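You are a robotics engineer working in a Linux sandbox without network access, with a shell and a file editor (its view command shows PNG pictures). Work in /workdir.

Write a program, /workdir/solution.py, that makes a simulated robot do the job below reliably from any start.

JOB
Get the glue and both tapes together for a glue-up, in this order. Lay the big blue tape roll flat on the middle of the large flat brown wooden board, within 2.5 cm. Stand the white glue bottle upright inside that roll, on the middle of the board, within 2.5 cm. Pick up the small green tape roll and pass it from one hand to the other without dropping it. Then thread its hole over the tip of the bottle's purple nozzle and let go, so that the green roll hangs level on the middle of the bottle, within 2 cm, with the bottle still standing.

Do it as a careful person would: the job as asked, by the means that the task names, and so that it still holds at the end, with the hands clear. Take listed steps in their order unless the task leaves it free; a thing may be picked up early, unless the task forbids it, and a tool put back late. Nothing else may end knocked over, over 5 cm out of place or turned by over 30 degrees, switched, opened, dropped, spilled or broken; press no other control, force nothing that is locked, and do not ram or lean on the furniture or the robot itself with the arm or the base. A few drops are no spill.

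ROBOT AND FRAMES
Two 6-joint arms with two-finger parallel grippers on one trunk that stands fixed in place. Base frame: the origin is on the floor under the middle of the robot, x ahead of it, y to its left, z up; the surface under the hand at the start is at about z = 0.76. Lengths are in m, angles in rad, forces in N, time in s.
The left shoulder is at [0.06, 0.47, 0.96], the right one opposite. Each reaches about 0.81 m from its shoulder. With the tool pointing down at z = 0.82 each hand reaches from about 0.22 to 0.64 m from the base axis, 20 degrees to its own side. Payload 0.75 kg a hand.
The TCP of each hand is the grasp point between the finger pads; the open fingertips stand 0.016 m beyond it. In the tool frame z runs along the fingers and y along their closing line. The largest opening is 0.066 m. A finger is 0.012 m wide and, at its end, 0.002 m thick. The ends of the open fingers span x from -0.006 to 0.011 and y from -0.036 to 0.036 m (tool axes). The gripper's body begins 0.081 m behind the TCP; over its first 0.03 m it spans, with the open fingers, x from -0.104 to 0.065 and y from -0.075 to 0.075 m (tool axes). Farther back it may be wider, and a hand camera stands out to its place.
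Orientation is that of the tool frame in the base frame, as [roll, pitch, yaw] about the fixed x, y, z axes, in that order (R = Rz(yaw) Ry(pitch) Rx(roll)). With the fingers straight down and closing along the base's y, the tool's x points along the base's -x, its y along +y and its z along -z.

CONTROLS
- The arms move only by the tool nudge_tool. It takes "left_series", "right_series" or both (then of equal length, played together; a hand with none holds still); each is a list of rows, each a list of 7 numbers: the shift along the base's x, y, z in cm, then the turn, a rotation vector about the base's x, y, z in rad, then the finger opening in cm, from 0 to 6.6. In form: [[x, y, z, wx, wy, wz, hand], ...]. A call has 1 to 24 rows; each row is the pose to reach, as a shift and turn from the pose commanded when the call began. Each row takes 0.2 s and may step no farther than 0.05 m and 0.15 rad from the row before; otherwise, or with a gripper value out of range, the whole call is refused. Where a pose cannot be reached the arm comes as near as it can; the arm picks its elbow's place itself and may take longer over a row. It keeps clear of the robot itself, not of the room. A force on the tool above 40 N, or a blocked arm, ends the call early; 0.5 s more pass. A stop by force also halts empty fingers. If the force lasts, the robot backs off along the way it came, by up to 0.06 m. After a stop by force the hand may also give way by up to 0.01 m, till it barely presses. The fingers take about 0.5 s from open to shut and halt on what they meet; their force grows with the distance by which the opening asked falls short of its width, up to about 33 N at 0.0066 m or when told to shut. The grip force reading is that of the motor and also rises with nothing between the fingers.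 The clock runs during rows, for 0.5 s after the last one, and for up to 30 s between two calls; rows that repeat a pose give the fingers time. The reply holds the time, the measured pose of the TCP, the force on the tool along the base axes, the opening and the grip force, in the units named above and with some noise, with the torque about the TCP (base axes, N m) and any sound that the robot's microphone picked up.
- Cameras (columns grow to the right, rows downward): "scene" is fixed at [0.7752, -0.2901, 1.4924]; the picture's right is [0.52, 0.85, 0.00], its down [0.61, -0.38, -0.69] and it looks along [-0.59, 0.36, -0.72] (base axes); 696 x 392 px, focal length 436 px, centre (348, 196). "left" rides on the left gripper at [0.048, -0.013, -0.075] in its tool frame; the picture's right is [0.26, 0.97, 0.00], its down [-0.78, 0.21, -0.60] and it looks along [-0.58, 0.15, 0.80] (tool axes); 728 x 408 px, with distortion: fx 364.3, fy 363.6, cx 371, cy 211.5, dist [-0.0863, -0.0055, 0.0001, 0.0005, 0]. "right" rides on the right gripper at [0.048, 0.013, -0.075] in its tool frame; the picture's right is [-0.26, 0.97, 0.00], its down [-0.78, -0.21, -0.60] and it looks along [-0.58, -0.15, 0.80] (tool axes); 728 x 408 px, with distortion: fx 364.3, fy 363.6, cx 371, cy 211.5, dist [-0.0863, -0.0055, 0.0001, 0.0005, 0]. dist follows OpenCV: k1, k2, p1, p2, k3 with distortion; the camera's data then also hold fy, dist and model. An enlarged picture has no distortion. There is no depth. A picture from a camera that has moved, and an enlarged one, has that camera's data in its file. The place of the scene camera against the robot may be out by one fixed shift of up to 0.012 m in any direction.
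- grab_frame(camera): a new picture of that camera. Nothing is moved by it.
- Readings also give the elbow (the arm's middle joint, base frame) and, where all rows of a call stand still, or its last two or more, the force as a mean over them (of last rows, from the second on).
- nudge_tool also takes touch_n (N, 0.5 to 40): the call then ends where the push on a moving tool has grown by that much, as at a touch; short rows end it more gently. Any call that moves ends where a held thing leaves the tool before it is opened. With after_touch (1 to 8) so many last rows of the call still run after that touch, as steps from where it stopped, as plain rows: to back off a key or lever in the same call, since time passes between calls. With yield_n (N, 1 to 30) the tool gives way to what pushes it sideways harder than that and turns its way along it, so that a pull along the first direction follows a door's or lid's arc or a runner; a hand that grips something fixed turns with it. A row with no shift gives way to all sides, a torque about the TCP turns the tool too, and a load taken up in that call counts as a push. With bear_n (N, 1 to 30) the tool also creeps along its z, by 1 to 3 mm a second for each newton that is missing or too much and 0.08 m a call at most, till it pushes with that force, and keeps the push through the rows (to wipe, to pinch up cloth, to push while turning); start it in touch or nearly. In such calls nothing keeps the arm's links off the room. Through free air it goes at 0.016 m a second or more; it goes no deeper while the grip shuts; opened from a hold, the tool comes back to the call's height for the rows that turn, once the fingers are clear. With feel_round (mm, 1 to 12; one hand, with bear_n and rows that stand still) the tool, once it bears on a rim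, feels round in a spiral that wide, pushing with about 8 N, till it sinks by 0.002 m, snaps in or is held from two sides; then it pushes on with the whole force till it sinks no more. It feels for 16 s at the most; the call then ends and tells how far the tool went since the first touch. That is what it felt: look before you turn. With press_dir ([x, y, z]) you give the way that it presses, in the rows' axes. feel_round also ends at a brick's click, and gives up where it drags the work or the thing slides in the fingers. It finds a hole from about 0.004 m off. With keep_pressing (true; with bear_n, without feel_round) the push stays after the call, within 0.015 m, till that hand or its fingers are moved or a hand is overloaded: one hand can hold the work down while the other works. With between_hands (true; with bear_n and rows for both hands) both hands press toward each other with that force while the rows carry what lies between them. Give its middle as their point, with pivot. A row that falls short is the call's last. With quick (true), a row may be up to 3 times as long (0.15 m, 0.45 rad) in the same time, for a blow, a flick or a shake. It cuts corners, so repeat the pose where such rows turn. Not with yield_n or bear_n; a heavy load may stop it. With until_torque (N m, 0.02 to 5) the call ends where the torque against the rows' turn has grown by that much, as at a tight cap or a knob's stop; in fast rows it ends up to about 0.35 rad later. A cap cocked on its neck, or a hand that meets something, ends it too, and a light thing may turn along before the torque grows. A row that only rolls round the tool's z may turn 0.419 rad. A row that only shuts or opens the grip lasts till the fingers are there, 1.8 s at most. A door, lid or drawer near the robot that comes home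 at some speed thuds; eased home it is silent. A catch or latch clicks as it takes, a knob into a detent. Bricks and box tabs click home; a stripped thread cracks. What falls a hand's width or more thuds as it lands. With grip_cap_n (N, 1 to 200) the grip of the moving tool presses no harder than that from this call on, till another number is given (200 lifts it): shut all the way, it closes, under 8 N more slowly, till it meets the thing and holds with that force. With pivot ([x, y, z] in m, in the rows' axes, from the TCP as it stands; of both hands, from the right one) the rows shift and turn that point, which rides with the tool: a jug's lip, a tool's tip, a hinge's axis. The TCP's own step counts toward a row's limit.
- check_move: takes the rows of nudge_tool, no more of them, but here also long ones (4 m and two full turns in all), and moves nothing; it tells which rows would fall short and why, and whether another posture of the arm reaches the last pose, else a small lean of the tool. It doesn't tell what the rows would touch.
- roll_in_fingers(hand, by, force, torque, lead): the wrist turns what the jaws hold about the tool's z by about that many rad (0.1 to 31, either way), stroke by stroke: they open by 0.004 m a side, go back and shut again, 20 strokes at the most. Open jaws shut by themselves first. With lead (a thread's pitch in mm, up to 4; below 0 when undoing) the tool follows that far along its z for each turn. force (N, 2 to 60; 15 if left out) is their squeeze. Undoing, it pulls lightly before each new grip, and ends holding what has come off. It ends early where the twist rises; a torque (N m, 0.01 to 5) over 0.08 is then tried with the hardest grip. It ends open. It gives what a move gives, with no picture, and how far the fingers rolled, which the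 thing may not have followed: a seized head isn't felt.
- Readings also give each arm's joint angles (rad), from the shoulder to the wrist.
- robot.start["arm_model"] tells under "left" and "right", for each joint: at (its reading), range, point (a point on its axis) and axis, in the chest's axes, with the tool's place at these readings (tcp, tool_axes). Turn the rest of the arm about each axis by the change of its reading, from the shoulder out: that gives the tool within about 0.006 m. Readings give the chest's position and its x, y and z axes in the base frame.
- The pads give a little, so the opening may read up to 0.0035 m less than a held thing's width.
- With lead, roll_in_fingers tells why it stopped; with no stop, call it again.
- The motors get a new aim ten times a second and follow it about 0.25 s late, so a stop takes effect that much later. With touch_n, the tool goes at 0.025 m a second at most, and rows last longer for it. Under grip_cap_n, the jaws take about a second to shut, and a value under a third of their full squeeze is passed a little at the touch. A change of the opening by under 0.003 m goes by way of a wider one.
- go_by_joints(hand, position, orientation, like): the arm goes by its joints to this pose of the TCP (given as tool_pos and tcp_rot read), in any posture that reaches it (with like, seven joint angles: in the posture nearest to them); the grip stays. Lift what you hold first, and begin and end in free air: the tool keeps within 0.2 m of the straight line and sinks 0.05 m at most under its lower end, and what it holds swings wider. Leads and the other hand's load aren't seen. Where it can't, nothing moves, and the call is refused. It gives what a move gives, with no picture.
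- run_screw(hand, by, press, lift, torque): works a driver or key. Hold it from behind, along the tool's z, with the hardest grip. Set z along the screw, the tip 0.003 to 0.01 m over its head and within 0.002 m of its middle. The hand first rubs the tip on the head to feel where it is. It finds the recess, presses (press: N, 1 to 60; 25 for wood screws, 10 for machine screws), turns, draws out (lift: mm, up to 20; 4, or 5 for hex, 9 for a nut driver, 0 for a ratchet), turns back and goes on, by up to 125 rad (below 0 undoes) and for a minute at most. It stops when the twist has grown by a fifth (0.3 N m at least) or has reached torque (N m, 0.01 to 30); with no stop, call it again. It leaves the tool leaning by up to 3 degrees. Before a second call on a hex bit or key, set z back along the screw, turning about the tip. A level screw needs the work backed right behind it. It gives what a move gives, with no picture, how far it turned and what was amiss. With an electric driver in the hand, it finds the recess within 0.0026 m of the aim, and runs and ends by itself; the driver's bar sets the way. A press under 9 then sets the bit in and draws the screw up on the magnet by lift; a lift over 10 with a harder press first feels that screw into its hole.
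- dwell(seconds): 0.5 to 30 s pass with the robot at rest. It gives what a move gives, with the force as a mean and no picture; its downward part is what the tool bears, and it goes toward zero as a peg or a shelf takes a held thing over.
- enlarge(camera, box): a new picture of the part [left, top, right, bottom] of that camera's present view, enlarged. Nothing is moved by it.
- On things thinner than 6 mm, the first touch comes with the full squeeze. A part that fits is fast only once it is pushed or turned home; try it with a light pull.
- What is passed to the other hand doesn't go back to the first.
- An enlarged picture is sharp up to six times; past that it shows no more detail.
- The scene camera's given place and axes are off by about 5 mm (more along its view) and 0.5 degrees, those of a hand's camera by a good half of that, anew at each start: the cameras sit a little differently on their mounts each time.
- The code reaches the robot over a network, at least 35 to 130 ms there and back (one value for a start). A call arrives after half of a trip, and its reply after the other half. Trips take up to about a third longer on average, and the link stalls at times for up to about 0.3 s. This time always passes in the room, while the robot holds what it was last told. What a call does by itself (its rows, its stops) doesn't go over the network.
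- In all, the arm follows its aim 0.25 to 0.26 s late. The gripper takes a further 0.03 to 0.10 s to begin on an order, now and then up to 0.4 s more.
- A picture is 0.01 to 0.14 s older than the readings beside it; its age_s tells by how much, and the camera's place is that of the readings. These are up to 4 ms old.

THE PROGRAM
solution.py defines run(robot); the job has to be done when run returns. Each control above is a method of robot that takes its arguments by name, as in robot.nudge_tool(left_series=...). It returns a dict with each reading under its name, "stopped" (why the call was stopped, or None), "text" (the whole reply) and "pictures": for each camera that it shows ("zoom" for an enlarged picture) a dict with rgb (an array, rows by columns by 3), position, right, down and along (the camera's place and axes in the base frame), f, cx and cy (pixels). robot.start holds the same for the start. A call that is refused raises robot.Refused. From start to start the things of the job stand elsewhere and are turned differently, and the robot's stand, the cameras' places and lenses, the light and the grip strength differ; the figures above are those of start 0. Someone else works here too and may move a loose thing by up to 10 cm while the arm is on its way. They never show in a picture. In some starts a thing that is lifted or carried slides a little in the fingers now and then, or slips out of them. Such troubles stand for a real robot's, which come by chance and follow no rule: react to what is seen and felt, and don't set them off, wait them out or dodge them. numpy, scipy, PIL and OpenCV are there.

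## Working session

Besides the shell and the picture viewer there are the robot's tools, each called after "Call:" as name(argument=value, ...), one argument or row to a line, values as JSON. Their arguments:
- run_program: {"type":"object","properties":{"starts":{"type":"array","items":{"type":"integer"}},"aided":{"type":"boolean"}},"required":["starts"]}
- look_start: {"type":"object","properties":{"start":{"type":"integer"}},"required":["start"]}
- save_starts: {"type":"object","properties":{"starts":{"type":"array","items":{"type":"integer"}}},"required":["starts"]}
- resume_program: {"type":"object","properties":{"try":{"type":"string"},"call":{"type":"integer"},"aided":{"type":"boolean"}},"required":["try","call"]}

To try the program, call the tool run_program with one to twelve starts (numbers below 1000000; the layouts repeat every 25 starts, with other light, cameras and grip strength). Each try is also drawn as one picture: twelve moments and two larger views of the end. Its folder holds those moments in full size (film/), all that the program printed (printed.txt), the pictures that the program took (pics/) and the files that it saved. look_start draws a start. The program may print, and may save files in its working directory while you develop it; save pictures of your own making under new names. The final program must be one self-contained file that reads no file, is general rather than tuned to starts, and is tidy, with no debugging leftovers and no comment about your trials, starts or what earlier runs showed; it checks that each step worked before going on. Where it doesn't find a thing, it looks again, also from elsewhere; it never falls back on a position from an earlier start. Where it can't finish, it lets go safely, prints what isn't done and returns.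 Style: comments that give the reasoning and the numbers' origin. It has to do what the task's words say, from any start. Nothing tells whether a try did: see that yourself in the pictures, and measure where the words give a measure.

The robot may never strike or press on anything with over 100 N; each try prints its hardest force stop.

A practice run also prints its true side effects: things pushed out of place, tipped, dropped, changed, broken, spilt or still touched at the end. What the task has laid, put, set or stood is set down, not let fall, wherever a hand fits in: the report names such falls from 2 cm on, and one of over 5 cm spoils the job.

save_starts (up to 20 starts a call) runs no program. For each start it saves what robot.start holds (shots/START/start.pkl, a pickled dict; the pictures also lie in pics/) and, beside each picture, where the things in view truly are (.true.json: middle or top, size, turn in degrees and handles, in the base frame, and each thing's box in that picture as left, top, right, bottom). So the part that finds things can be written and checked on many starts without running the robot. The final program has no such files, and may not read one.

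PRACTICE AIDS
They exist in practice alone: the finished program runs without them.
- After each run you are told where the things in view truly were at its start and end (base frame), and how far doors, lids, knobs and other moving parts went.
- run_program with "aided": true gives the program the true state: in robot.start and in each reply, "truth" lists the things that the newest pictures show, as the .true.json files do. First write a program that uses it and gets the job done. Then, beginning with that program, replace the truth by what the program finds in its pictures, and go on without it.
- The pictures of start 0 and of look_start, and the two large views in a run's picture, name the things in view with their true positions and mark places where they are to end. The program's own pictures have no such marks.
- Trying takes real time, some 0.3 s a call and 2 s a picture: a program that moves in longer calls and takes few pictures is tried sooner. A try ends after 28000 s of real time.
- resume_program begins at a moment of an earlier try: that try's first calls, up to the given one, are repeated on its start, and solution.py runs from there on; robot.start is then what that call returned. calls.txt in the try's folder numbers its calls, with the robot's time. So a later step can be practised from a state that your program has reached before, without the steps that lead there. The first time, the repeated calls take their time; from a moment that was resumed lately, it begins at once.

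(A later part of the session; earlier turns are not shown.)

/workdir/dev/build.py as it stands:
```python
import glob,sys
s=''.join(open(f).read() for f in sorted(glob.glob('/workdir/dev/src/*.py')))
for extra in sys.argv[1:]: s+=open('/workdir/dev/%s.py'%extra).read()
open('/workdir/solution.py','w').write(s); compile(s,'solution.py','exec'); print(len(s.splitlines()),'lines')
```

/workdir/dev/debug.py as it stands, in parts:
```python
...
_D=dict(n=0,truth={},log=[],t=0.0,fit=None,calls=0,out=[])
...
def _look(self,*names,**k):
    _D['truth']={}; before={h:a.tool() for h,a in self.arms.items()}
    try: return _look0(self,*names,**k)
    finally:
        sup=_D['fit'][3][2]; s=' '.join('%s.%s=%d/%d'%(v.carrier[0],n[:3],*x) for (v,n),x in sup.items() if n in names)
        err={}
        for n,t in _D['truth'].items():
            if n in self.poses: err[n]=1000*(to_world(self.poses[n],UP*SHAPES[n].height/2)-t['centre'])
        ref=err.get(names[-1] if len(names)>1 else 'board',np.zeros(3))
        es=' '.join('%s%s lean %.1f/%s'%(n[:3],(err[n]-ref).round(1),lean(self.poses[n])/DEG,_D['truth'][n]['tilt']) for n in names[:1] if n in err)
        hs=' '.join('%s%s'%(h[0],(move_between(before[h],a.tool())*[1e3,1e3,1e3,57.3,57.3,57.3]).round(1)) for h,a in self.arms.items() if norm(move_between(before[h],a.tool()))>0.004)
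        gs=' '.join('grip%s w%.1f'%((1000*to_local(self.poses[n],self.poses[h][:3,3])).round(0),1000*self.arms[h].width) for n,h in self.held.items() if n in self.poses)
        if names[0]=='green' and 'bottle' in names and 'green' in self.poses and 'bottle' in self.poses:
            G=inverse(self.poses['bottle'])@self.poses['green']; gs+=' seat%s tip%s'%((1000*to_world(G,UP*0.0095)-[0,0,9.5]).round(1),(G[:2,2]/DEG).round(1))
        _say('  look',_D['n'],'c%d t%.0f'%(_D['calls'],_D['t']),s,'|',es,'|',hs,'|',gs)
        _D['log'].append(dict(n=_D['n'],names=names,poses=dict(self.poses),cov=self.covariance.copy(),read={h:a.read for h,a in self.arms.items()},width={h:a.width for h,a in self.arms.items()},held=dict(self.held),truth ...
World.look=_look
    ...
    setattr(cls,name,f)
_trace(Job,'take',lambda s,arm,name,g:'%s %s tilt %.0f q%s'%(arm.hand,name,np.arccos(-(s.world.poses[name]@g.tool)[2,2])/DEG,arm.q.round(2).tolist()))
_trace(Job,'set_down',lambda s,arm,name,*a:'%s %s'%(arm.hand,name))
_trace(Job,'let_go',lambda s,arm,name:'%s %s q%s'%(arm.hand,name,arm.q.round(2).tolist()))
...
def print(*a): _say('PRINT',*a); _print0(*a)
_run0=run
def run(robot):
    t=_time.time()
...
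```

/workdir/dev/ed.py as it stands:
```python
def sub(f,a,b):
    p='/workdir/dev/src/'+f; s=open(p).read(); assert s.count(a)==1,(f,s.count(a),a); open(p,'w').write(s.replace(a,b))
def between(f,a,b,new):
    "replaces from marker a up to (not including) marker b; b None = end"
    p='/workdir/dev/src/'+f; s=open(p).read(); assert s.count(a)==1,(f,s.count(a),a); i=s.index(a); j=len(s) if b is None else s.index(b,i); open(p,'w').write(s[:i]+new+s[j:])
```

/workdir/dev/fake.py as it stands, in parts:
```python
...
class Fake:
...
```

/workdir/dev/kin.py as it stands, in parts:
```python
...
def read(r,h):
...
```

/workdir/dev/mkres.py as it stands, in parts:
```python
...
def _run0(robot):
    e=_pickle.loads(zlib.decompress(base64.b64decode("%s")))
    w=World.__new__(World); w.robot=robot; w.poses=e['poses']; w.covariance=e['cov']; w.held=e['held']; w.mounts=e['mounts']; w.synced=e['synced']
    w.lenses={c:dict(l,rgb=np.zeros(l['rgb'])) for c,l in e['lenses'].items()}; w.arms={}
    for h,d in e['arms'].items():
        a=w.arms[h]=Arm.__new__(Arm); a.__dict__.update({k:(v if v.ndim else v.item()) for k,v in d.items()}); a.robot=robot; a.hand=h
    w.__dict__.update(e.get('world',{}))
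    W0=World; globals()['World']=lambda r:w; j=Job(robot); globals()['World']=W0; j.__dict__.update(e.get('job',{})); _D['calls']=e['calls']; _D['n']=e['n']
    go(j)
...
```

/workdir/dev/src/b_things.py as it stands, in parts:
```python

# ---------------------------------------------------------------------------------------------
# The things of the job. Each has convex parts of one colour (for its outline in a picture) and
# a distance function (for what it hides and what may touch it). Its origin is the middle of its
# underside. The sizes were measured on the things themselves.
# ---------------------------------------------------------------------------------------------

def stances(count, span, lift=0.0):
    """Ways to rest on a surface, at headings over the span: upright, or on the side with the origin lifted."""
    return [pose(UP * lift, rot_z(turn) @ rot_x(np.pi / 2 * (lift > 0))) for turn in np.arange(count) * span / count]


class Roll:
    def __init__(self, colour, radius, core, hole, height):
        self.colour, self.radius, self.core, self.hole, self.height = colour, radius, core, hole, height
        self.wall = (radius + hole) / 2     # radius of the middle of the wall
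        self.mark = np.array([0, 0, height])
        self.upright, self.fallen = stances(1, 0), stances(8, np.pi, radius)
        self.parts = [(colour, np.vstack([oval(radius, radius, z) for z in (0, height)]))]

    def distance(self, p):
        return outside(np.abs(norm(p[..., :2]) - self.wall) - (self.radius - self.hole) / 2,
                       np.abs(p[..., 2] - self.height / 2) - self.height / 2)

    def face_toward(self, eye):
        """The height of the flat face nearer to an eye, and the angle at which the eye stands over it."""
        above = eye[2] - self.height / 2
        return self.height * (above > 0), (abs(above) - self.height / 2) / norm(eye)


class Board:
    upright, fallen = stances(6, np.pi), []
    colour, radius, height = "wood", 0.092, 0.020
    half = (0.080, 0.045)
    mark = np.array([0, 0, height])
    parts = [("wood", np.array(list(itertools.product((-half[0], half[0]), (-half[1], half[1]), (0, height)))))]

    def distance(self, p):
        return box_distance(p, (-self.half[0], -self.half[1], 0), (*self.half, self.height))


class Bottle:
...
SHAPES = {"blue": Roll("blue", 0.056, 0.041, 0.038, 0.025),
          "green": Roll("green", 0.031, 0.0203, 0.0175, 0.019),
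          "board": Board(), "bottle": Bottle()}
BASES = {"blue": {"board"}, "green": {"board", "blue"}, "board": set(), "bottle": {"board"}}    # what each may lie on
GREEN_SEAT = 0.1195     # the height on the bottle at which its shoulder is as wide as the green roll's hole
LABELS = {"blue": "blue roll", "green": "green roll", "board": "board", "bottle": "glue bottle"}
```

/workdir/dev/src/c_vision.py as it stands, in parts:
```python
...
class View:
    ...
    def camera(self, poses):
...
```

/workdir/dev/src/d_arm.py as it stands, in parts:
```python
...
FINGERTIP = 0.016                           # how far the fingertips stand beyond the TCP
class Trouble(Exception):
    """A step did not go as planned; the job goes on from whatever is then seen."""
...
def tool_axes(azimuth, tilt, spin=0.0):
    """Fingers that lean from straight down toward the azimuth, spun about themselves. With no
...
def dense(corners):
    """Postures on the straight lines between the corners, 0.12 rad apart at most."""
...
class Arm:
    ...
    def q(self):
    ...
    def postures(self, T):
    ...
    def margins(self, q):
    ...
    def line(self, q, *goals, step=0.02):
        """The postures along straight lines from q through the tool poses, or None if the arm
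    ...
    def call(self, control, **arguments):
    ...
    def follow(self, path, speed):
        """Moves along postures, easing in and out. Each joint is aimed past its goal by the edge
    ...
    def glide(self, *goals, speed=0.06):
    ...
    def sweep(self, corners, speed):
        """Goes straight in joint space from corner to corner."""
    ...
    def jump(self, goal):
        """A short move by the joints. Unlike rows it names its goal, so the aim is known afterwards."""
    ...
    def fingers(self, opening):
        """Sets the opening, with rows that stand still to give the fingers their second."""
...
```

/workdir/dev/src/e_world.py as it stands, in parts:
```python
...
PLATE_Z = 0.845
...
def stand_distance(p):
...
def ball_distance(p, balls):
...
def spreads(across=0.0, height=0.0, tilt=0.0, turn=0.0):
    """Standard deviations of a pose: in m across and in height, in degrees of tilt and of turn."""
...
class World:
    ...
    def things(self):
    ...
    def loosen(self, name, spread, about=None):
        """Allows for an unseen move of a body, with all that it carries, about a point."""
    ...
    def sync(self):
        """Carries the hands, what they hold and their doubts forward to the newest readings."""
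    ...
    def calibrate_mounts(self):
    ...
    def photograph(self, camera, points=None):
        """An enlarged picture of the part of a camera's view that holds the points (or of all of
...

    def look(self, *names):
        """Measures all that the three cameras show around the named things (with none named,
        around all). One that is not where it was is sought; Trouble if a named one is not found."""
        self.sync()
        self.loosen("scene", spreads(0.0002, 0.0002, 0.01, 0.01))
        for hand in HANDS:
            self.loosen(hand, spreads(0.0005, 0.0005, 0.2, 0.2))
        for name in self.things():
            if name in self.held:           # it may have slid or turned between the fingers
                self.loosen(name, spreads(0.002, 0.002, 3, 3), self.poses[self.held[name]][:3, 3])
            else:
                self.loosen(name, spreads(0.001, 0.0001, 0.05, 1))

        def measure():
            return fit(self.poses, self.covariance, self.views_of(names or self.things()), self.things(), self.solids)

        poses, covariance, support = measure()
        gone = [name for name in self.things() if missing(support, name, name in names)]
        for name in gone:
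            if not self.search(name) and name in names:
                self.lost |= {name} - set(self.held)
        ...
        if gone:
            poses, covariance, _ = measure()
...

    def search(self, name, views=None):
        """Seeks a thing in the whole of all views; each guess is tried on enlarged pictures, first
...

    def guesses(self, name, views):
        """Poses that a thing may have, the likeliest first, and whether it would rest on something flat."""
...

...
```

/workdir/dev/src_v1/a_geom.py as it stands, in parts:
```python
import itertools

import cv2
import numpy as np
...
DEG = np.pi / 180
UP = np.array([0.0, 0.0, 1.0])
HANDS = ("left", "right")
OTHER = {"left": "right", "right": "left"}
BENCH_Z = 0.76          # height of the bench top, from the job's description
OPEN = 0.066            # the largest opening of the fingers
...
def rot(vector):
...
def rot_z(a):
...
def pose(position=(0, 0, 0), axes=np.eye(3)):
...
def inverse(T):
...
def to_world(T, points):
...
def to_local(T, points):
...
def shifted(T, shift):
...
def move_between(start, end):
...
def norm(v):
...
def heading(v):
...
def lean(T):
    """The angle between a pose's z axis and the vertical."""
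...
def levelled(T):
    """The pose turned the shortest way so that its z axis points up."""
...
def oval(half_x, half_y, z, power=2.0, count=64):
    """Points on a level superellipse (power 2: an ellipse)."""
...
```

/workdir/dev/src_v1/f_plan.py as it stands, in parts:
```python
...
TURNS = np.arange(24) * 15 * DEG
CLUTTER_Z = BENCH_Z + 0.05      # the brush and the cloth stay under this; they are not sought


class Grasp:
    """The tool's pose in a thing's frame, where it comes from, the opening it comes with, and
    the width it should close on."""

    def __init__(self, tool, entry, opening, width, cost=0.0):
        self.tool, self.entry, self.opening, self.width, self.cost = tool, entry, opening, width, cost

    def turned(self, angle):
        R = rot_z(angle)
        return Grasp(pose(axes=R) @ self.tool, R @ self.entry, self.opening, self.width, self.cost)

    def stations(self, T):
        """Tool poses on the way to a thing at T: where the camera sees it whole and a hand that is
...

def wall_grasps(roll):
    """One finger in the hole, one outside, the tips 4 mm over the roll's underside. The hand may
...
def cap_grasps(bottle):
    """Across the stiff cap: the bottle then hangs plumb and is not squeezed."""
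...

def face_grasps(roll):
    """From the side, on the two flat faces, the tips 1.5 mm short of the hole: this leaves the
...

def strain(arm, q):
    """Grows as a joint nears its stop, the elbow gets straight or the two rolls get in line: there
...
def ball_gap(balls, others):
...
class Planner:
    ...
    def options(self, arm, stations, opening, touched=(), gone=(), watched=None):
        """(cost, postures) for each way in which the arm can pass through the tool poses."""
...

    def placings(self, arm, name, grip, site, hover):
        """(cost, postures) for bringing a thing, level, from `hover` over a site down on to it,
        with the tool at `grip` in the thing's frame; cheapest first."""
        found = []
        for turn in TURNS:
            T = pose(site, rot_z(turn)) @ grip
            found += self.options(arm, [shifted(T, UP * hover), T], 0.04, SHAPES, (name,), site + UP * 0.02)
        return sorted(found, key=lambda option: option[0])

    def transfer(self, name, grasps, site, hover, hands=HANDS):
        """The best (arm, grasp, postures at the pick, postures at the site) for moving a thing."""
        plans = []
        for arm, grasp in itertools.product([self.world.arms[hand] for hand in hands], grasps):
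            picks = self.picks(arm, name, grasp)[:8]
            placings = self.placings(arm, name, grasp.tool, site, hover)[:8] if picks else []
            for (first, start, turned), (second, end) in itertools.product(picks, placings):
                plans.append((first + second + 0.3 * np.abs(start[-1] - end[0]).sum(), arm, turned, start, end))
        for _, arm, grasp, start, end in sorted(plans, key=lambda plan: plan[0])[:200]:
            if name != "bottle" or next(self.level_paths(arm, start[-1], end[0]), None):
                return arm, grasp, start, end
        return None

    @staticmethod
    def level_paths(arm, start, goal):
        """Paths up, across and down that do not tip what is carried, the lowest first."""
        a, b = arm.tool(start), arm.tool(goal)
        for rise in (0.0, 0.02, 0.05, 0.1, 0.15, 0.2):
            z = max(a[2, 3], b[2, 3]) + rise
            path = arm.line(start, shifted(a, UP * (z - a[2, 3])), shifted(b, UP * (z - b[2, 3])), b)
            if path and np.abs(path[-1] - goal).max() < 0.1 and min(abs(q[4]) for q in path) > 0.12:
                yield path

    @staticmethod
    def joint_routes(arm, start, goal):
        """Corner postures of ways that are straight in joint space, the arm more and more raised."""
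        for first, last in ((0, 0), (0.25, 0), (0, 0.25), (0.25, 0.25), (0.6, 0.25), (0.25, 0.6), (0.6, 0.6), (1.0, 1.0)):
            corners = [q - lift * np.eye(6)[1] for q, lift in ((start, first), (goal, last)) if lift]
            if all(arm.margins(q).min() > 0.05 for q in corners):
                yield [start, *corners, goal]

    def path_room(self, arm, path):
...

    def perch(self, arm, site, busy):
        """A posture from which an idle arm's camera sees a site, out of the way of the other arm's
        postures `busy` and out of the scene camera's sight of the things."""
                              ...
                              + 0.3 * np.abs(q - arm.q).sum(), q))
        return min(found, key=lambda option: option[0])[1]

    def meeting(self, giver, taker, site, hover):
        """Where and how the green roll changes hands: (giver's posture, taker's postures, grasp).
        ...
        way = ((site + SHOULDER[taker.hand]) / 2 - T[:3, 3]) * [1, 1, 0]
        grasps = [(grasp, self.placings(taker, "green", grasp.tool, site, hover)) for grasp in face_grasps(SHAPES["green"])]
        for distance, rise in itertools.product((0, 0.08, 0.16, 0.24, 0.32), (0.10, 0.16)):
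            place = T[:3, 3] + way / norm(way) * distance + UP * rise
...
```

```bash
cd /workdir && python3 - <<'E'
import sys; sys.path.insert(0,'dev')
from ed import *
sub('a_geom.py','import itertools\n','import itertools\nfrom contextlib import suppress\n')
sub('b_things.py','GREEN_SEAT = 0.1195     # the height on the bottle at which its shoulder is as wide as the green roll\'s hole','GREEN_SEAT = 0.121      # the height on the bottle at which its shoulder gets as wide as the green roll\'s hole')
# ---- world: look
between('e_world.py','''    def look(self, *names):''','''        def measure():''','''    def note_drops(self):
        """Fingers that have shut to under 4 mm hold none of the things any more."""
        self.sync()
        for name in [name for name, hand in self.held.items() if self.arms[hand].width < 0.004]:
            del self.held[name]
            self.lost.add(name)

    def look(self, *names, afresh=False):
        """Measures all that the three cameras show around the named things (with none named,
        around all); afresh, it allows that someone has moved them. One that is not where it
        was is sought; Trouble if a named one is not found."""
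        self.note_drops()
        for name in self.lost.intersection(names):
            raise Trouble(f"the {LABELS[name]} is lost")
        self.loosen("scene", spreads(0.0002, 0.0002, 0.01, 0.01))
        for hand in HANDS:
            self.loosen(hand, spreads(0.0005, 0.0005, 0.2, 0.2))
        for name in self.things():
            if name in self.held:           # it may have slid or turned between the fingers
                self.loosen(name, spreads(0.002, 0.002, 3, 3), self.poses[self.held[name]][:3, 3])
            elif afresh and name in (names or SHAPES):
                self.loosen(name, spreads(0.018, 0.0001, 0.05, 10))
            else:
                self.loosen(name, spreads(0.001, 0.0001, 0.05, 1))

''')
# ---- planner
between('f_plan.py','''class Grasp:''','''    def stations(''','''class Grasp:
    """The tool's pose in a thing's frame, where it comes from, the opening it comes with, the
    width it should close on, and how far off it may be."""

    def __init__(self, tool, entry, opening, width, cost=0.0, play=0.004):
        self.tool, self.entry, self.opening, self.width, self.cost, self.play = tool, entry, opening, width, cost, play

    def turned(self, angle):
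        R = rot_z(angle)
        return Grasp(pose(axes=R) @ self.tool, R @ self.entry, self.opening, self.width, self.cost, self.play)

''')
between('f_plan.py','''def face_grasps(''','''def strain(''','''def face_grasps(roll, gap=0.013):
    """From the side, with a gap to each of the two flat faces, the tips 2.5 mm short of the hole:
    this leaves the hole free for the cap. It needs the roll to be in the air."""
    for spin in (np.pi / 2, -np.pi / 2):
        axes = tool_axes(0, np.pi / 2, spin)
        place = np.array([-roll.hole - 0.0025 - FINGERTIP, 0, roll.height / 2]) - 0.002 * axes[:, 0]
        yield Grasp(pose(place, axes), -0.025 * axes[:, 2], roll.height + 2 * gap, roll.height, play=gap / 3)


def rim_grasps(roll):
    """Across the whole green roll, which leaves the hole free too and works on the bench. The
    fingers have only 2 mm to spare, so they come in level and guide the roll between them."""
    for tilt, spin in itertools.product(np.array([30, 45]) * DEG, (0, np.pi)):
        axes = tool_axes(0, tilt, spin)
        place = UP * (0.005 + 0.005 * np.sin(tilt)) + (0.004 - FINGERTIP) * axes[:, 2] + UP * 0.004 * np.cos(tilt)
        yield Grasp(pose(place, axes), np.array([-0.035, 0, 0]), OPEN, 2 * roll.radius, play=0.0015)


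def askew(bottle, tool):
    """Grows as a hand comes at the bottle other than square on to one of its broad faces."""
    return (tool[:3, 2] @ bottle[:3, 0] / 0.2) ** 2


''')
between('f_plan.py','''    def placings(''','''    def perch(''','''    def placings(self, arm, name, grip, site, hover):
        """(cost, postures) for bringing a thing, level, from `hover` over a site down on to it,
        with the tool at `grip` in the thing's frame; cheapest first."""
        found = []
        for turn in TURNS:
            T = pose(site, rot_z(turn)) @ grip
            found += self.options(arm, [shifted(T, UP * hover), T], 0.04, SHAPES, (name,), site + UP * 0.02)
        return sorted(found, key=lambda option: option[0])

    def threadings(self, arm, site):
        """(cost, tool pose) for each way in which an arm can put the green roll on a site."""
        return [(cost, arm.tool(chain[-1])) for grasp in face_grasps(SHAPES["green"])
                for cost, chain in self.placings(arm, "green", grasp.tool, site, OVER_NOZZLE)]

    def passing(self, site):
        """The easiest way to get the green roll on to a site: the arm that picks it up, its grasp
        and postures, and the arm that puts it on. If only one arm reaches both the roll and the
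        site, that one does both, and first lays the roll where the other can pick it up."""
        arms, plans = list(self.world.arms.values()), []
        ends = [(min([cost for cost, _ in self.threadings(arm, site)], default=np.inf), arm) for arm in arms]
        for giver, grasp in itertools.product(arms, wall_grasps(SHAPES["green"])):
            for (first, chain, turned), (second, taker) in itertools.product(self.picks(giver, "green", grasp)[:1], ends):
                plans.append((first + second + RELAY_COST * (giver is taker), giver, turned, chain, taker))
        cost, *plan = min(plans, key=lambda plan: plan[0], default=[np.inf])
        if cost == np.inf:
            raise Trouble("the arms cannot bring the green roll to the bottle")
        return plan

    def transfer(self, name, grasps, site, hover, arms, awkward):
        """The best (arm, grasp, postures at the pick, postures at the site) for moving a thing.
        awkward(thing's pose, tool's pose) is what the way that they face at the site costs."""
        plans = []
        for arm, grasp in itertools.product(arms, grasps):
            picks = self.picks(arm, name, grasp)[:12]
            for second, end in self.placings(arm, name, grasp.tool, site, hover)[:12] if picks else []:
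                tool = arm.tool(end[-1])
                plans += [(first + second + 0.3 * np.abs(start[-1] - end[0]).sum() + awkward(tool @ inverse(turned.tool), tool),
                           arm, turned, start, end) for first, start, turned in picks]
        for _, arm, grasp, start, end in sorted(plans, key=lambda plan: plan[0])[:200]:
            if name != "bottle" or next(self.level_ways(arm, start[-1], end[0]), None):
                return arm, grasp, start, end
        raise Trouble(f"no free arm can bring the {LABELS[name]} to its place")

    @staticmethod
    def level_ways(arm, start, goal):
        """Ways up, across and down that do not tip what is carried, the lowest first."""
        a, b = arm.tool(start), arm.tool(goal)
        for rise in (0.0, 0.02, 0.05, 0.1, 0.15, 0.2):
            z = max(a[2, 3], b[2, 3]) + rise
            path = arm.line(start, shifted(a, UP * (z - a[2, 3])), shifted(b, UP * (z - b[2, 3])), b)
            if path and np.abs(path[-1] - goal).max() < 0.1 and min(abs(q[4]) for q in path) > 0.15:
                yield path

    @staticmethod
    def joint_ways(arm, start, goal):
        """Ways that are straight in joint space, the arm more and more raised. Where the wrist
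        has to bend the other way, it does so alone, in a short leg of its own."""
        shoulder, wrist = np.eye(6)[[1, 4]]
        for first, last in ((0, 0), (0.25, 0), (0, 0.25), (0.25, 0.25), (0.6, 0.25), (0.25, 0.6), (0.6, 0.6), (1.0, 1.0)):
            a, b = start - first * shoulder, goal - last * shoulder
            flip = [a + (b - a) * a[4] / (a[4] - b[4]) + 0.3 * np.sign(q[4]) * wrist for q in (a, b) if a[4] * b[4] < 0]
            if min(arm.margins(a)[1], arm.margins(b)[1]) > 0.05:
                yield [start, a, *flip, b, goal]

    def gap(self, arm, q):
        """The least gap in a posture, for the arm and its load, also to the other arm and the clutter."""
        world, other = self.world, self.world.arms[OTHER[arm.hand]]
        load, others, balls, T = world.load(arm.hand), other.balls(other.q, other.width), arm.balls(q, arm.width), arm.tool(q)
        gaps = [self.room(balls, gone=load), ball_gap(balls, others), T[2, 3] - FINGERTIP - CLUTTER_Z + 0.02]
        for name in load:
            corners = np.vstack([part for _, part in SHAPES[name].parts])[::4]
            points = to_world(T @ inverse(world.poses[arm.hand]) @ world.poses[name], corners)
            gaps += [points[:, 2].min() - CLUTTER_Z + 0.02, stand_distance(points).min(), ball_distance(points, others).min()]
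            gaps += [SHAPES[thing].distance(to_local(world.poses[thing], points)).min() for thing in world.things() if thing != name]
        return min(gaps)

    def way(self, arm, goals):
        """A way with 3 cm of room to the first of the postures that has one, else the roomiest.
        Near its ends, which may be tight by design, the gaps count for more."""
        load, best = self.world.load(arm.hand), (0.008, None)
        for goal in goals:
            ends = [arm.tool(q)[:3, 3] for q in (arm.q, goal)]
            for way in itertools.chain(self.level_ways(arm, arm.q, goal) if load else (),
                                       self.joint_ways(arm, arm.q, goal) if load != ["bottle"] else ()):
                room = min(self.gap(arm, q) + max(0.03 - 0.5 * norm(arm.tool(q)[:3, 3] - ends).min(), 0) for q in dense(way))
                if room > 0.03:
                    return way
                best = max(best, (room, way), key=lambda option: option[0])
        if best[1] is None:
            raise Trouble(f"the {arm.hand} arm finds no clear way")
        return best[1]

''')
sub('f_plan.py','''they are not sought
''','''they are not sought
OVER_NOZZLE = 0.071             # this far over its seat, the green roll clears the nozzle by 18 mm
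RELAY_COST = 25                 # weighs an extra pick and placing like a joint that is almost at its stop
''')
sub('f_plan.py','def meeting(self, giver, taker, site, hover):','def meeting(self, giver, taker, site):')
sub('f_plan.py','''        grasps = [(grasp, self.placings(taker, "green", grasp.tool, site, hover)) for grasp in face_grasps(SHAPES["green"])]
''','''        grasps = [(grasp, sorted([(cost + askew(self.world.poses["bottle"], taker.tool(chain[-1])), chain) for cost, chain
                                  in self.placings(taker, "green", grasp.tool, site, OVER_NOZZLE)], key=lambda option: option[0]))
                  for grasp in face_grasps(SHAPES["green"])]
''')
sub('f_plan.py','''        return min(found, key=lambda option: option[0])[1]

    def meeting''','''        return [q for _, q in sorted(found, key=lambda option: option[0])[:6]]

    def meeting''')
sub('f_plan.py','''    def perch(self, arm, site, busy):
        """A posture from which''','''    def perches(self, arm, site, busy):
        """The best postures from which''')
open('dev/src/g_job.py','w').write('''

# ---------------------------------------------------------------------------------------------
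# The job. Each round looks at how things stand and does the first step that is not done, so a
# thing that was moved, slid or fell is dealt with like any other state.
# ---------------------------------------------------------------------------------------------

ROUNDS = 14             # the job takes four; the rest are for troubles
STEPS = {"blue": "the blue roll does not lie flat on the middle of the board",
         "bottle": "the glue bottle does not stand inside the blue roll",
         "green": "the green roll does not hang level on the bottle"}
# Heights over the goal at which a thing is lined up anew, and how closely (m). The first is clear
# of what it goes on or in; the bottle has 5 mm of play in the blue roll, the cap 3 mm in the green.
DESCENTS = {"blue": ((0.05, 0.005), (0.01, 0.004)),
            "bottle": ((0.05, 0.004), (0.032, 0.002), (0.01, 0.003)),
            "green": ((OVER_NOZZLE, 0.003), (0.036, 0.0012), (0.012, 0.002), (0.004, 0.002))}
# Spots on the robot's own plate: flat, free and within reach of both arms.
PARKING = {"blue": np.array([0.05, 0.13, PLATE_Z]), "bottle": np.array([0.05, -0.12, PLATE_Z]),
           "green": np.array([0.05, 0.0, PLATE_Z])}


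def any_way(thing, tool):
    """For a thing that may face any way at its goal."""
    return 0.0


def underhand(tool):
    """Whether the fingers close up and down, so that one of them is under what they hold."""
    return abs(tool[2, 1]) > 0.7


class Job:
    def __init__(self, robot):
        self.world = World(robot)
        self.arms, self.planner = self.world.arms, Planner(self.world)
        self.receiver = None                # the arm to which the green roll has been passed

    def at(self, name):
        self.world.sync()
        if name in self.world.lost:
            raise Trouble(f"the {LABELS[name]} is not found")
        return self.world.poses[name]

    def site(self, name, height=0.0):
        """Where a thing's underside is to go, or the point at a height over that."""
        if name == "green":
            return to_world(self.at("bottle"), UP * (GREEN_SEAT + height))
        top = to_world(self.at("board"), UP * Board.height) + UP * height
        return top if name == "blue" else np.r_[self.at("blue")[:2, 3], top[2]]

    def done(self, name):
        """Whether a step holds: within 2 cm (the job allows 2.5, or 2 for the green roll) and 5 degrees."""
        if name in self.world.held or self.world.lost & {name, "board", "bottle" if name == "green" else "blue"}:
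            return False
        T = self.at(name)
        miss = T[:3, 3] - self.site("green" if name == "green" else "blue")
        return (norm(miss[:2]) < (0.01 if name == "green" else 0.02) and abs(miss[2]) < 0.008 and lean(T) < 5 * DEG
                and norm((T[:3, 3] - self.site(name))[:2]) < 0.02 and (name != "green" or self.receiver is not None))

    # ----- Moves -----

    def travel(self, arm, goals):
        """Brings an arm, with its load, to the first of the postures to which there is a clear way."""
        self.world.sync()
        arm.sweep(self.planner.way(arm, goals), 0.15 if self.world.load(arm.hand) else 0.22)

    def watch(self, arm, site, busy):
        """Puts an idle arm out of the other's way, to serve as a third camera."""
        if arm.grip < OPEN and not self.world.load(arm.hand):
            arm.fingers(OPEN)
        self.travel(arm, self.planner.perches(arm, site, busy))

    def line_up(self, arm, goal, names, tolerance):
        """Moves the tool to goal(), looks, and corrects until it is there."""
        for _ in range(4):
            arm.glide(goal())
            self.world.look(*names)
            miss = move_between(arm.tool(), goal())
            if norm(miss[:3]) > 0.025:
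                raise Trouble("something has moved")
            if norm(miss[:3]) < tolerance and norm(miss[3:]) < 2 * DEG:
                return
        if norm(miss[:3]) > tolerance + 0.003:
            raise Trouble(f"the {arm.hand} hand does not get to its place")

    def back_off(self, arm):
        """Takes a hand out of close quarters: up with a load or from above, else along its fingers."""
        T, loaded = arm.tool(), bool(self.world.load(arm.hand))
        near = shifted(T, 0.04 * (UP if loaded or T[2, 2] < -0.65 else -T[:3, 2]))
        far = shifted(near, 0.05 * (UP if loaded else -T[:3, 2]))
        path = arm.line(arm.q, near, far, step=0.01) or arm.line(arm.q, near, step=0.01)
        if path:
            arm.follow(path, 0.05)

    # ----- Taking and putting -----

    def take(self, arm, name, grasp, start):
        """Goes to the first station of a grasp, closes in on the thing and grips it."""
        planned = self.at(name)
        if arm.grip < OPEN:
            arm.fingers(OPEN)
        self.travel(arm, [start])
        self.world.look(name, afresh=True)
        if norm((self.at(name) - planned)[:3, 3]) > 0.035:
            raise Trouble(f"the {LABELS[name]} has been moved")
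        # The thing may have been turned too; the hand keeps to the side that it has come from.
        grasp = grasp.turned(heading(self.at(name)[:3, :2].T @ planned[:3, 0]))
        self.line_up(arm, lambda: grasp.stations(self.at(name))[1], [name], grasp.play)
        if grasp.opening < OPEN:
            arm.fingers(grasp.opening)
        self.line_up(arm, lambda: grasp.stations(self.at(name))[2], [name], 0.003)
        arm.fingers(0)
        self.world.sync()
        # The pads give up to 3.5 mm, and flat pads bridge the curve of a roll's hole.
        if not -0.005 < arm.width - grasp.width < 0.006:
            raise Trouble(f"the fingers did not close on the {LABELS[name]}")
        self.world.loosen(name, spreads(0.003, 0.002, 3, 5))
        self.world.held[name] = arm.hand

    def fetch(self, arm, name, grasp, start, end, site):
        """Picks a thing up, with the other arm watching the site that it will go to."""
        self.watch(self.arms[OTHER[arm.hand]], site, [arm.q] + start + end)
        self.take(arm, name, grasp, start[0])
        arm.glide(shifted(arm.tool(), UP * (OVER_NOZZLE if underhand(arm.tool()) else 0.055)))
        self.world.look(name)

    def carry(self, arm, name, foot, site, hover, awkward):
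        """Brings a thing over a site. `foot` is the frame on the thing that is to come level on it.
        Gives the tool's goal as a function of where the foot shall be."""
        def goal(point):
            T = self.at(name) @ foot
            return pose(point, levelled(T)[:3, :3]) @ inverse(T) @ arm.tool()

        def cost(option):
            tool = arm.tool(option[1][-1])
            return option[0] + 0.3 * np.abs(option[1][0] - arm.q).sum() + awkward(tool @ inverse(grip), tool)

        grip = inverse(self.at(name) @ foot) @ arm.tool()
        self.travel(arm, [chain[0] for _, chain in sorted(self.planner.placings(arm, name, grip, site, hover), key=cost)[:12]])
        return goal

    def set_down(self, arm, name, site, around, awkward):
        """Carries a thing to site(0), lowering it in stages to site(height), and lets go."""
        self.world.look(afresh=True)
        planned = site(0)
        goal = self.carry(arm, name, np.eye(4), planned, DESCENTS[name][0][0], awkward)
        self.world.look(name, around, afresh=True)
        if norm(site(0) - planned) > 0.03:
            raise Trouble(f"the {LABELS[around]} has been moved")
        for height, tolerance in DESCENTS[name]:
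            self.line_up(arm, lambda: goal(site(height)), [name, around], tolerance)
        arm.glide(goal(site(-0.0015)), speed=0.02)      # a little too low, so that it bears for sure, and lightly
        self.world.look(name, around)
        if self.at(name)[2, 3] > site(0.005)[2]:
            raise Trouble(f"the {LABELS[name]} does not go all the way down")
        self.let_go(arm, name)
        self.world.look(name, around)

    def park(self, arm, name):
        """Puts a thing down on the robot's plate. This must work even if it cannot be seen."""
        foot, grip = np.eye(4), inverse(self.at(name)) @ arm.tool()
        if underhand(grip):                 # slanted by 40 degrees, its far edge touches before the hand does
            foot = pose(grip[:3, 2] * SHAPES[name].radius, rot(40 * DEG * np.cross(grip[:3, 2], UP)))
        goal = self.carry(arm, name, foot, PARKING[name], 0.05, any_way)
        for height in (0.03, 0.01, -0.002):
            with suppress(Trouble):
                self.world.look(name)
            arm.glide(goal(PARKING[name] + UP * height), speed=0.03)
        self.let_go(arm, name)

    def let_go(self, arm, name):
        self.world.sync()
        arm.fingers(arm.width + (0.008 if underhand(arm.tool()) else 0.022))
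        self.world.held.pop(name, None)
        self.world.loosen(name, spreads(0.003, 0.003, 4, 5))
        self.back_off(arm)

    # ----- The steps -----

    def stack(self, name, grasps, around, awkward=any_way):
        for other in set(self.world.held) - {name}:
            self.park(self.arms[self.world.held[other]], other)
        if name not in self.world.held:
            self.at(name)
            arm, *plan = self.planner.transfer(name, list(grasps), self.site(name), DESCENTS[name][0][0],
                                               self.arms.values(), awkward)
            self.fetch(arm, name, *plan, self.site(name, 0.03))
        self.set_down(self.arms[self.world.held[name]], name, lambda height: self.site(name, height), around, awkward)

    def lay_blue(self):
        self.stack("blue", wall_grasps(SHAPES["blue"]), "board")

    def stand_bottle(self):
        """The bottle is stood with a broad face toward the hand that will bring the green roll."""
        seat, ways = self.site("bottle", GREEN_SEAT), []
        with suppress(Trouble):
            self.at("green")
            ways = self.planner.threadings(self.receiver or self.planner.passing(seat)[-1], seat)[:24]
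        self.stack("bottle", cap_grasps(SHAPES["bottle"]), "blue",
                   lambda bottle, _: min([cost + askew(bottle, tool) for cost, tool in ways], default=0))

    def hang_green(self):
        if "green" not in self.world.held:
            self.pick_green()
        arm = self.arms[self.world.held["green"]]
        if self.receiver is None:
            other = self.arms[OTHER[arm.hand]]
            mine, theirs = (min([cost for cost, _ in self.planner.threadings(a, self.site("green"))], default=np.inf)
                            for a in (arm, other))
            if theirs > mine + RELAY_COST:
                self.watch(other, PARKING["green"], [arm.q])
                self.park(arm, "green")
                return
            self.hand_over(arm, other)
        self.thread(self.receiver)

    def pick_green(self):
        """Once passed, the roll stays with the receiver: if it hangs askew or has slipped out, that
        hand takes it again, with a grasp that leaves the hole free."""
        roll, T, seat = SHAPES["green"], self.at("green"), self.site("green")
        if self.receiver is None:
            arm, grasp, start, _ = self.planner.passing(seat)
            end = []
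        else:
            grasps = face_grasps(roll, 0.005) if norm(T[:3, 3] - seat) < 0.03 else rim_grasps(roll)
            arm, grasp, start, end = self.planner.transfer("green", list(grasps), seat, OVER_NOZZLE, [self.receiver],
                                                           lambda _, tool: askew(self.at("bottle"), tool))
        self.fetch(arm, "green", grasp, start, end, T[:3, 3])

    def hand_over(self, giver, taker):
        offer, chain, grasp = self.planner.meeting(giver, taker, self.site("green"))
        self.travel(giver, [offer])
        self.world.look("green")
        start = min(taker.postures(grasp.stations(self.at("green"))[0]) or chain[:1], key=lambda q: np.abs(q - chain[0]).sum())
        self.take(taker, "green", grasp, start)
        self.receiver = taker
        giver.fingers(giver.width + 0.014)
        self.back_off(giver)
        self.world.look("green")

    def thread(self, arm):
        """The roll rests on the two narrow sides of the bottle's shoulder and would rock toward a
        broad one until it met the cap. Drawn 2.5 mm that way at the last, it meets the cap at
        once and stays level."""
        def site(height):
            across = self.at("bottle")[:3, 1]
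            return self.site("green", height) - 0.0025 * np.sign(arm.tool()[:3, 2] @ across) * across * (height < 0.01)

        def awkward(_, tool):
            return askew(self.at("bottle"), tool)

        placings = self.planner.placings(arm, "green", inverse(self.at("green")) @ arm.tool(), site(0), OVER_NOZZLE)
        placings.sort(key=lambda option: option[0] + awkward(None, arm.tool(option[1][-1])))
        self.watch(self.arms[OTHER[arm.hand]], site(0), [arm.q] + [q for _, chain in placings[:2] for q in chain])
        self.set_down(arm, "green", site, "bottle", awkward)

    # ----- The rounds -----

    def survey(self):
        """Looks at everything. What is not found is sought from other places, around where it
        was last or where the others are, or else where the scene camera points."""
        world = self.world
        if world.things():
            world.look(afresh=True)
        if world.search_lost():
            return
        eye, along = world.poses["scene"][:3, 3], world.poses["scene"][:3, 2]
        known = [name for name in SHAPES if name in world.lost and name in world.poses] or world.things()
        places = [world.poses[name][:3, 3] for name in known] or [eye + along * (BENCH_Z - eye[2]) / along[2]]
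        middle = np.r_[np.mean(places, 0)[:2], BENCH_Z]
        for site in [middle, *(middle + oval(0.22, 0.22, 0, count=4))]:
            for arm in self.arms.values():
                with suppress(Trouble):
                    self.watch(arm, site, [self.arms[OTHER[arm.hand]].q])
            if world.search_lost():
                return

    def recover(self):
        """Lets things settle, and takes the hands out of close quarters, an empty one first."""
        for arm in self.arms.values():
            with suppress(Trouble):
                arm.call(self.world.robot.dwell, seconds=1.0)
        self.world.note_drops()
        for arm in sorted(self.arms.values(), key=lambda arm: len(self.world.load(arm.hand))):
            with suppress(Trouble):
                if arm.grip == 0 and not self.world.load(arm.hand):
                    arm.fingers(arm.width + 0.01)
                if self.planner.gap(arm, arm.q) < 0.025:
                    self.back_off(arm)
                if arm.adrift:
                    arm.jump(arm.q)

    def run(self):
        steps = {"blue": self.lay_blue, "bottle": self.stand_bottle, "green": self.hang_green}
        self.world.calibrate_mounts()
        for _ in range(ROUNDS):
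            try:
                self.survey()
                left = [step for name, step in steps.items() if not self.done(name)]
                if not left:
                    break
                left[0]()
            except Trouble as trouble:
                print("Trying again:", trouble)
                self.recover()
        for name, hand in list(self.world.held.items()):
            try:
                self.park(self.arms[hand], name)
            except Trouble as trouble:
                print(f"The {LABELS[name]} could not be put down: {trouble}")
        undone = [text for name, text in STEPS.items() if not self.done(name)]
        print("Not done: " + "; ".join(undone) + "." if undone else "The job is done.")


def run(robot):
    Job(robot).run()
''')
sub('e_world.py','''    def guesses(self''','''    def search_lost(self):
        """True if no thing is lost any more. The board comes first, since the others may lie on it."""
        views = self.lost and [self.photograph(camera) for camera in ("scene", *HANDS)]
        return all([self.search(name, views) for name in ("board", "blue", "bottle", "green") if name in self.lost])

    def guesses(self''')
E
python3 - <<'E'
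s=open('/workdir/dev/debug.py').read()
s=s.replace("lambda s,arm,name,g:","lambda s,arm,name,g,st:").replace("arm.q.round(2).tolist()))\n_trace(Job,'set_down'","st.round(2).tolist()))\n_trace(Job,'park',lambda s,arm,name:'%s %s'%(arm.hand,name))\n_trace(Job,'watch',lambda s,arm,*a:arm.hand)\n_trace(Job,'set_down'")
s=s.replace("sup=_D['fit'][3][2];","names=names or tuple(self.things()); sup=_D['fit'][3][2];")
s=s.replace("synced=dict(self.synced),","synced=dict(self.synced),world=dict(lost=set(self.lost)),receiver=getattr(_D['job'].receiver,'hand',None),")
s=s.replace("_run0=run\n","_init0=Job.__init__\ndef _init(self,r): _D['job']=self; _init0(self,r)\nJob.__init__=_init\n_run0=run\n")
open('/workdir/dev/debug.py','w').write(s)
s=open('/workdir/dev/mkres.py').read()
s=s.replace("j.__dict__.update(e.get('job',{}))","j.receiver=w.arms.get(e.get('receiver'))")
open('/workdir/dev/mkres.py','w').write(s)
E
cat > dev/t2.py <<'E'
import sys; sys.path.insert(0,'dev')
from fake import *
import time
for i in range(int(sys.argv[1]),int(sys.argv[2])):
    r=Fake(i); t=time.time(); w=World(r); w.calibrate_mounts(); w.search_lost()
    e={n:move_between(r.truth[n],w.poses[n]) for n in w.things() if n in r.truth}
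    print(i,'%.0fs'%(time.time()-t),r.n,w.lost or '',*[(1000*v[:3]).round().astype(int) for v in e.values()],*['%.0f'%((e[n][5]/DEG+90)%180-90) for n in ('board','bottle') if n in e],'lean %.0f'%max(lean(w.poses[n])/DEG for n in w.things()),flush=True)
E
(OMP_NUM_THREADS=1 python3 dev/t2.py 0 20 > /tmp/a.txt 2>&1 &  OMP_NUM_THREADS=1 python3 dev/t2.py 20 40 > /tmp/b.txt 2>&1; wait); cat /tmp/a.txt /tmp/b.txt
```

```text
0 2s 16  [-2  4  0] [-1  6  0] [-3  4 -1] [-3  3  0] -0 1 lean 0
1 3s 17  [-3  1  0] [-5  6  0] [-6  0  0] [-3 -1  0] -0 -1 lean 0
2 2s 14  [-2 -3  0] [-3 -1  0] [-3 -3  0] [-1 -3  0] 1 -2 lean 0
3 2s 16  [0 2 0] [1 5 0] [-3  3 -1] [-1  0  0] 0 -0 lean 0
4 2s 16  [ 5 -4  0] [ 4 -3  0] [ 3 -5  0] [ 3 -6  0] -0 -1 lean 0
5 2s 14  [3 0 0] [3 1 0] [1 0 0] [ 3 -1  0] -0 -1 lean 0
6 2s 17  [8 0 0] [7 2 0] [6 0 0] [7 0 0] -0 -2 lean 0
7 4s 10  [-3 -5  0] [-1 -5  0] [-3 -4  0] [-3 -4  0] 1 -4 lean 0
8 3s 15  [ 1 -2  0] [-1  0  0] [-1 -5  0] [ 2 -4  0] -0 3 lean 0
9 2s 16  [-2 -1  0] [-4  6  0] [-8  2 -1] [-4 -3  0] 1 -5 lean 0
10 2s 16  [3 6 0] [3 7 0] [2 6 0] [2 5 0] 0 -0 lean 0
11 2s 17  [0 8 0] [ 1 10  0] [-1  9  0] [-3  9  0] 0 -1 lean 0
12 2s 16  [ 0 -4  0] [ 1 -4  0] [-1 -4  0] [ 0 -3  0] -0 -1 lean 0
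13 3s 17  [-2  0  0] [-4  1  0] [-3 -2  0] [-1 -3  0] -1 -0 lean 0
14 5s 15  [3 5 0] [3 8 0] [0 4 0] [2 3 0] 0 1 lean 0
15 2s 15  [-3  8  0] [-2 10  0] [-3  8  0] [-3  7  0] -0 0 lean 0
16 2s 17  [ 2 -4  0] [ 2 -2  0] [ 1 -4  0] [ 2 -5  0] 1 0 lean 0
17 3s 16  [-2  2  0] [-5  3  0] [-4  0  0] [-2  0  0] -1 3 lean 0
18 2s 15  [5 1 0] [3 3 0] [3 0 0] [3 0 0] -1 -2 lean 0
19 2s 17  [1 1 0] [5 3 0] [-2  4  0] [-2 -1  0] 1 2 lean 0
20 2s 16  [-3 -5  0] [-4 -1  0] [-6 -4 -1] [-3 -8  0] -1 0 lean 0
21 3s 17  [ 0 -2  0] [-1  0  0] [-3 -3 -1] [-1 -4  0] 0 0 lean 0
22 2s 17  [-1  2  0] [-2  4  0] [-3  2  0] [-4  4  0] -0 -0 lean 0
23 2s 16  [-1 -3  0] [ 0 -2  0] [-2 -3  0] [-2 -3  0] -0 2 lean 0
24 2s 15  [-1  0  0] [-3  2  0] [-3 -2 -1] [-1 -3  0] 0 -3 lean 0
25 2s 16  [-1 -2  0] [ 0 -1  0] [-2 -2 -1] [-2 -3  1] -0 0 lean 0
26 2s 16  [-3 -2  0] [-3  0  0] [-5 -3  0] [-4 -3  0] -0 -2 lean 0
27 4s 14  [ 2 -5  0] [ 1 -1  0] [ 0 -6  0] [ 1 -7  0] 1 0 lean 0
28 2s 16  [4 2 0] [2 6 0] [1 1 0] [4 1 0] 0 -0 lean 0
29 3s 17  [ 6 -2  0] [ 6 -2  0] [ 5 -3  0] [ 5 -3  0] -0 -0 lean 0
30 8s 17  [3 4 0] [2 6 0] [0 5 0] [3 2 0] 0 -0 lean 0
31 2s 17  [0 3 0] [0 4 1] [-2  2  0] [-1  1  0] -1 -1 lean 0
32 5s 10  [17  3  0] [16  5  0] [14  2  0] [14  0  0] -0 -12 lean 0
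33 3s 16  [1 0 0] [1 2 0] [ 0 -2  0] [ 2 -2  0] -0 1 lean 0
34 2s 15  [0 0 0] [2 4 0] [ 0  2 -1] [0 0 0] 1 -1 lean 0
35 2s 17  [1 1 0] [1 4 0] [-2  1  0] [-1 -1  0] 0 0 lean 0
36 2s 17  [ 4 -2  0] [ 2 -1  0] [ 1 -5  0] [ 3 -5  0] -0 -2 lean 0
37 2s 16  [-4 -5  0] [-2 -4  1] [-5 -5  0] [-5 -6  0] 0 2 lean 0
38 2s 17  [-2  0  0] [-2  3  0] [-4  2  0] [-5  1  0] 1 1 lean 0
39 6s 16  [-5  8  0] [-4 11  0] [-6  6  0] [-4  5  0] -0 4 lean 0
```

```bash
cd /workdir; python3 dev/build.py debug
```

```text
1692 lines
```

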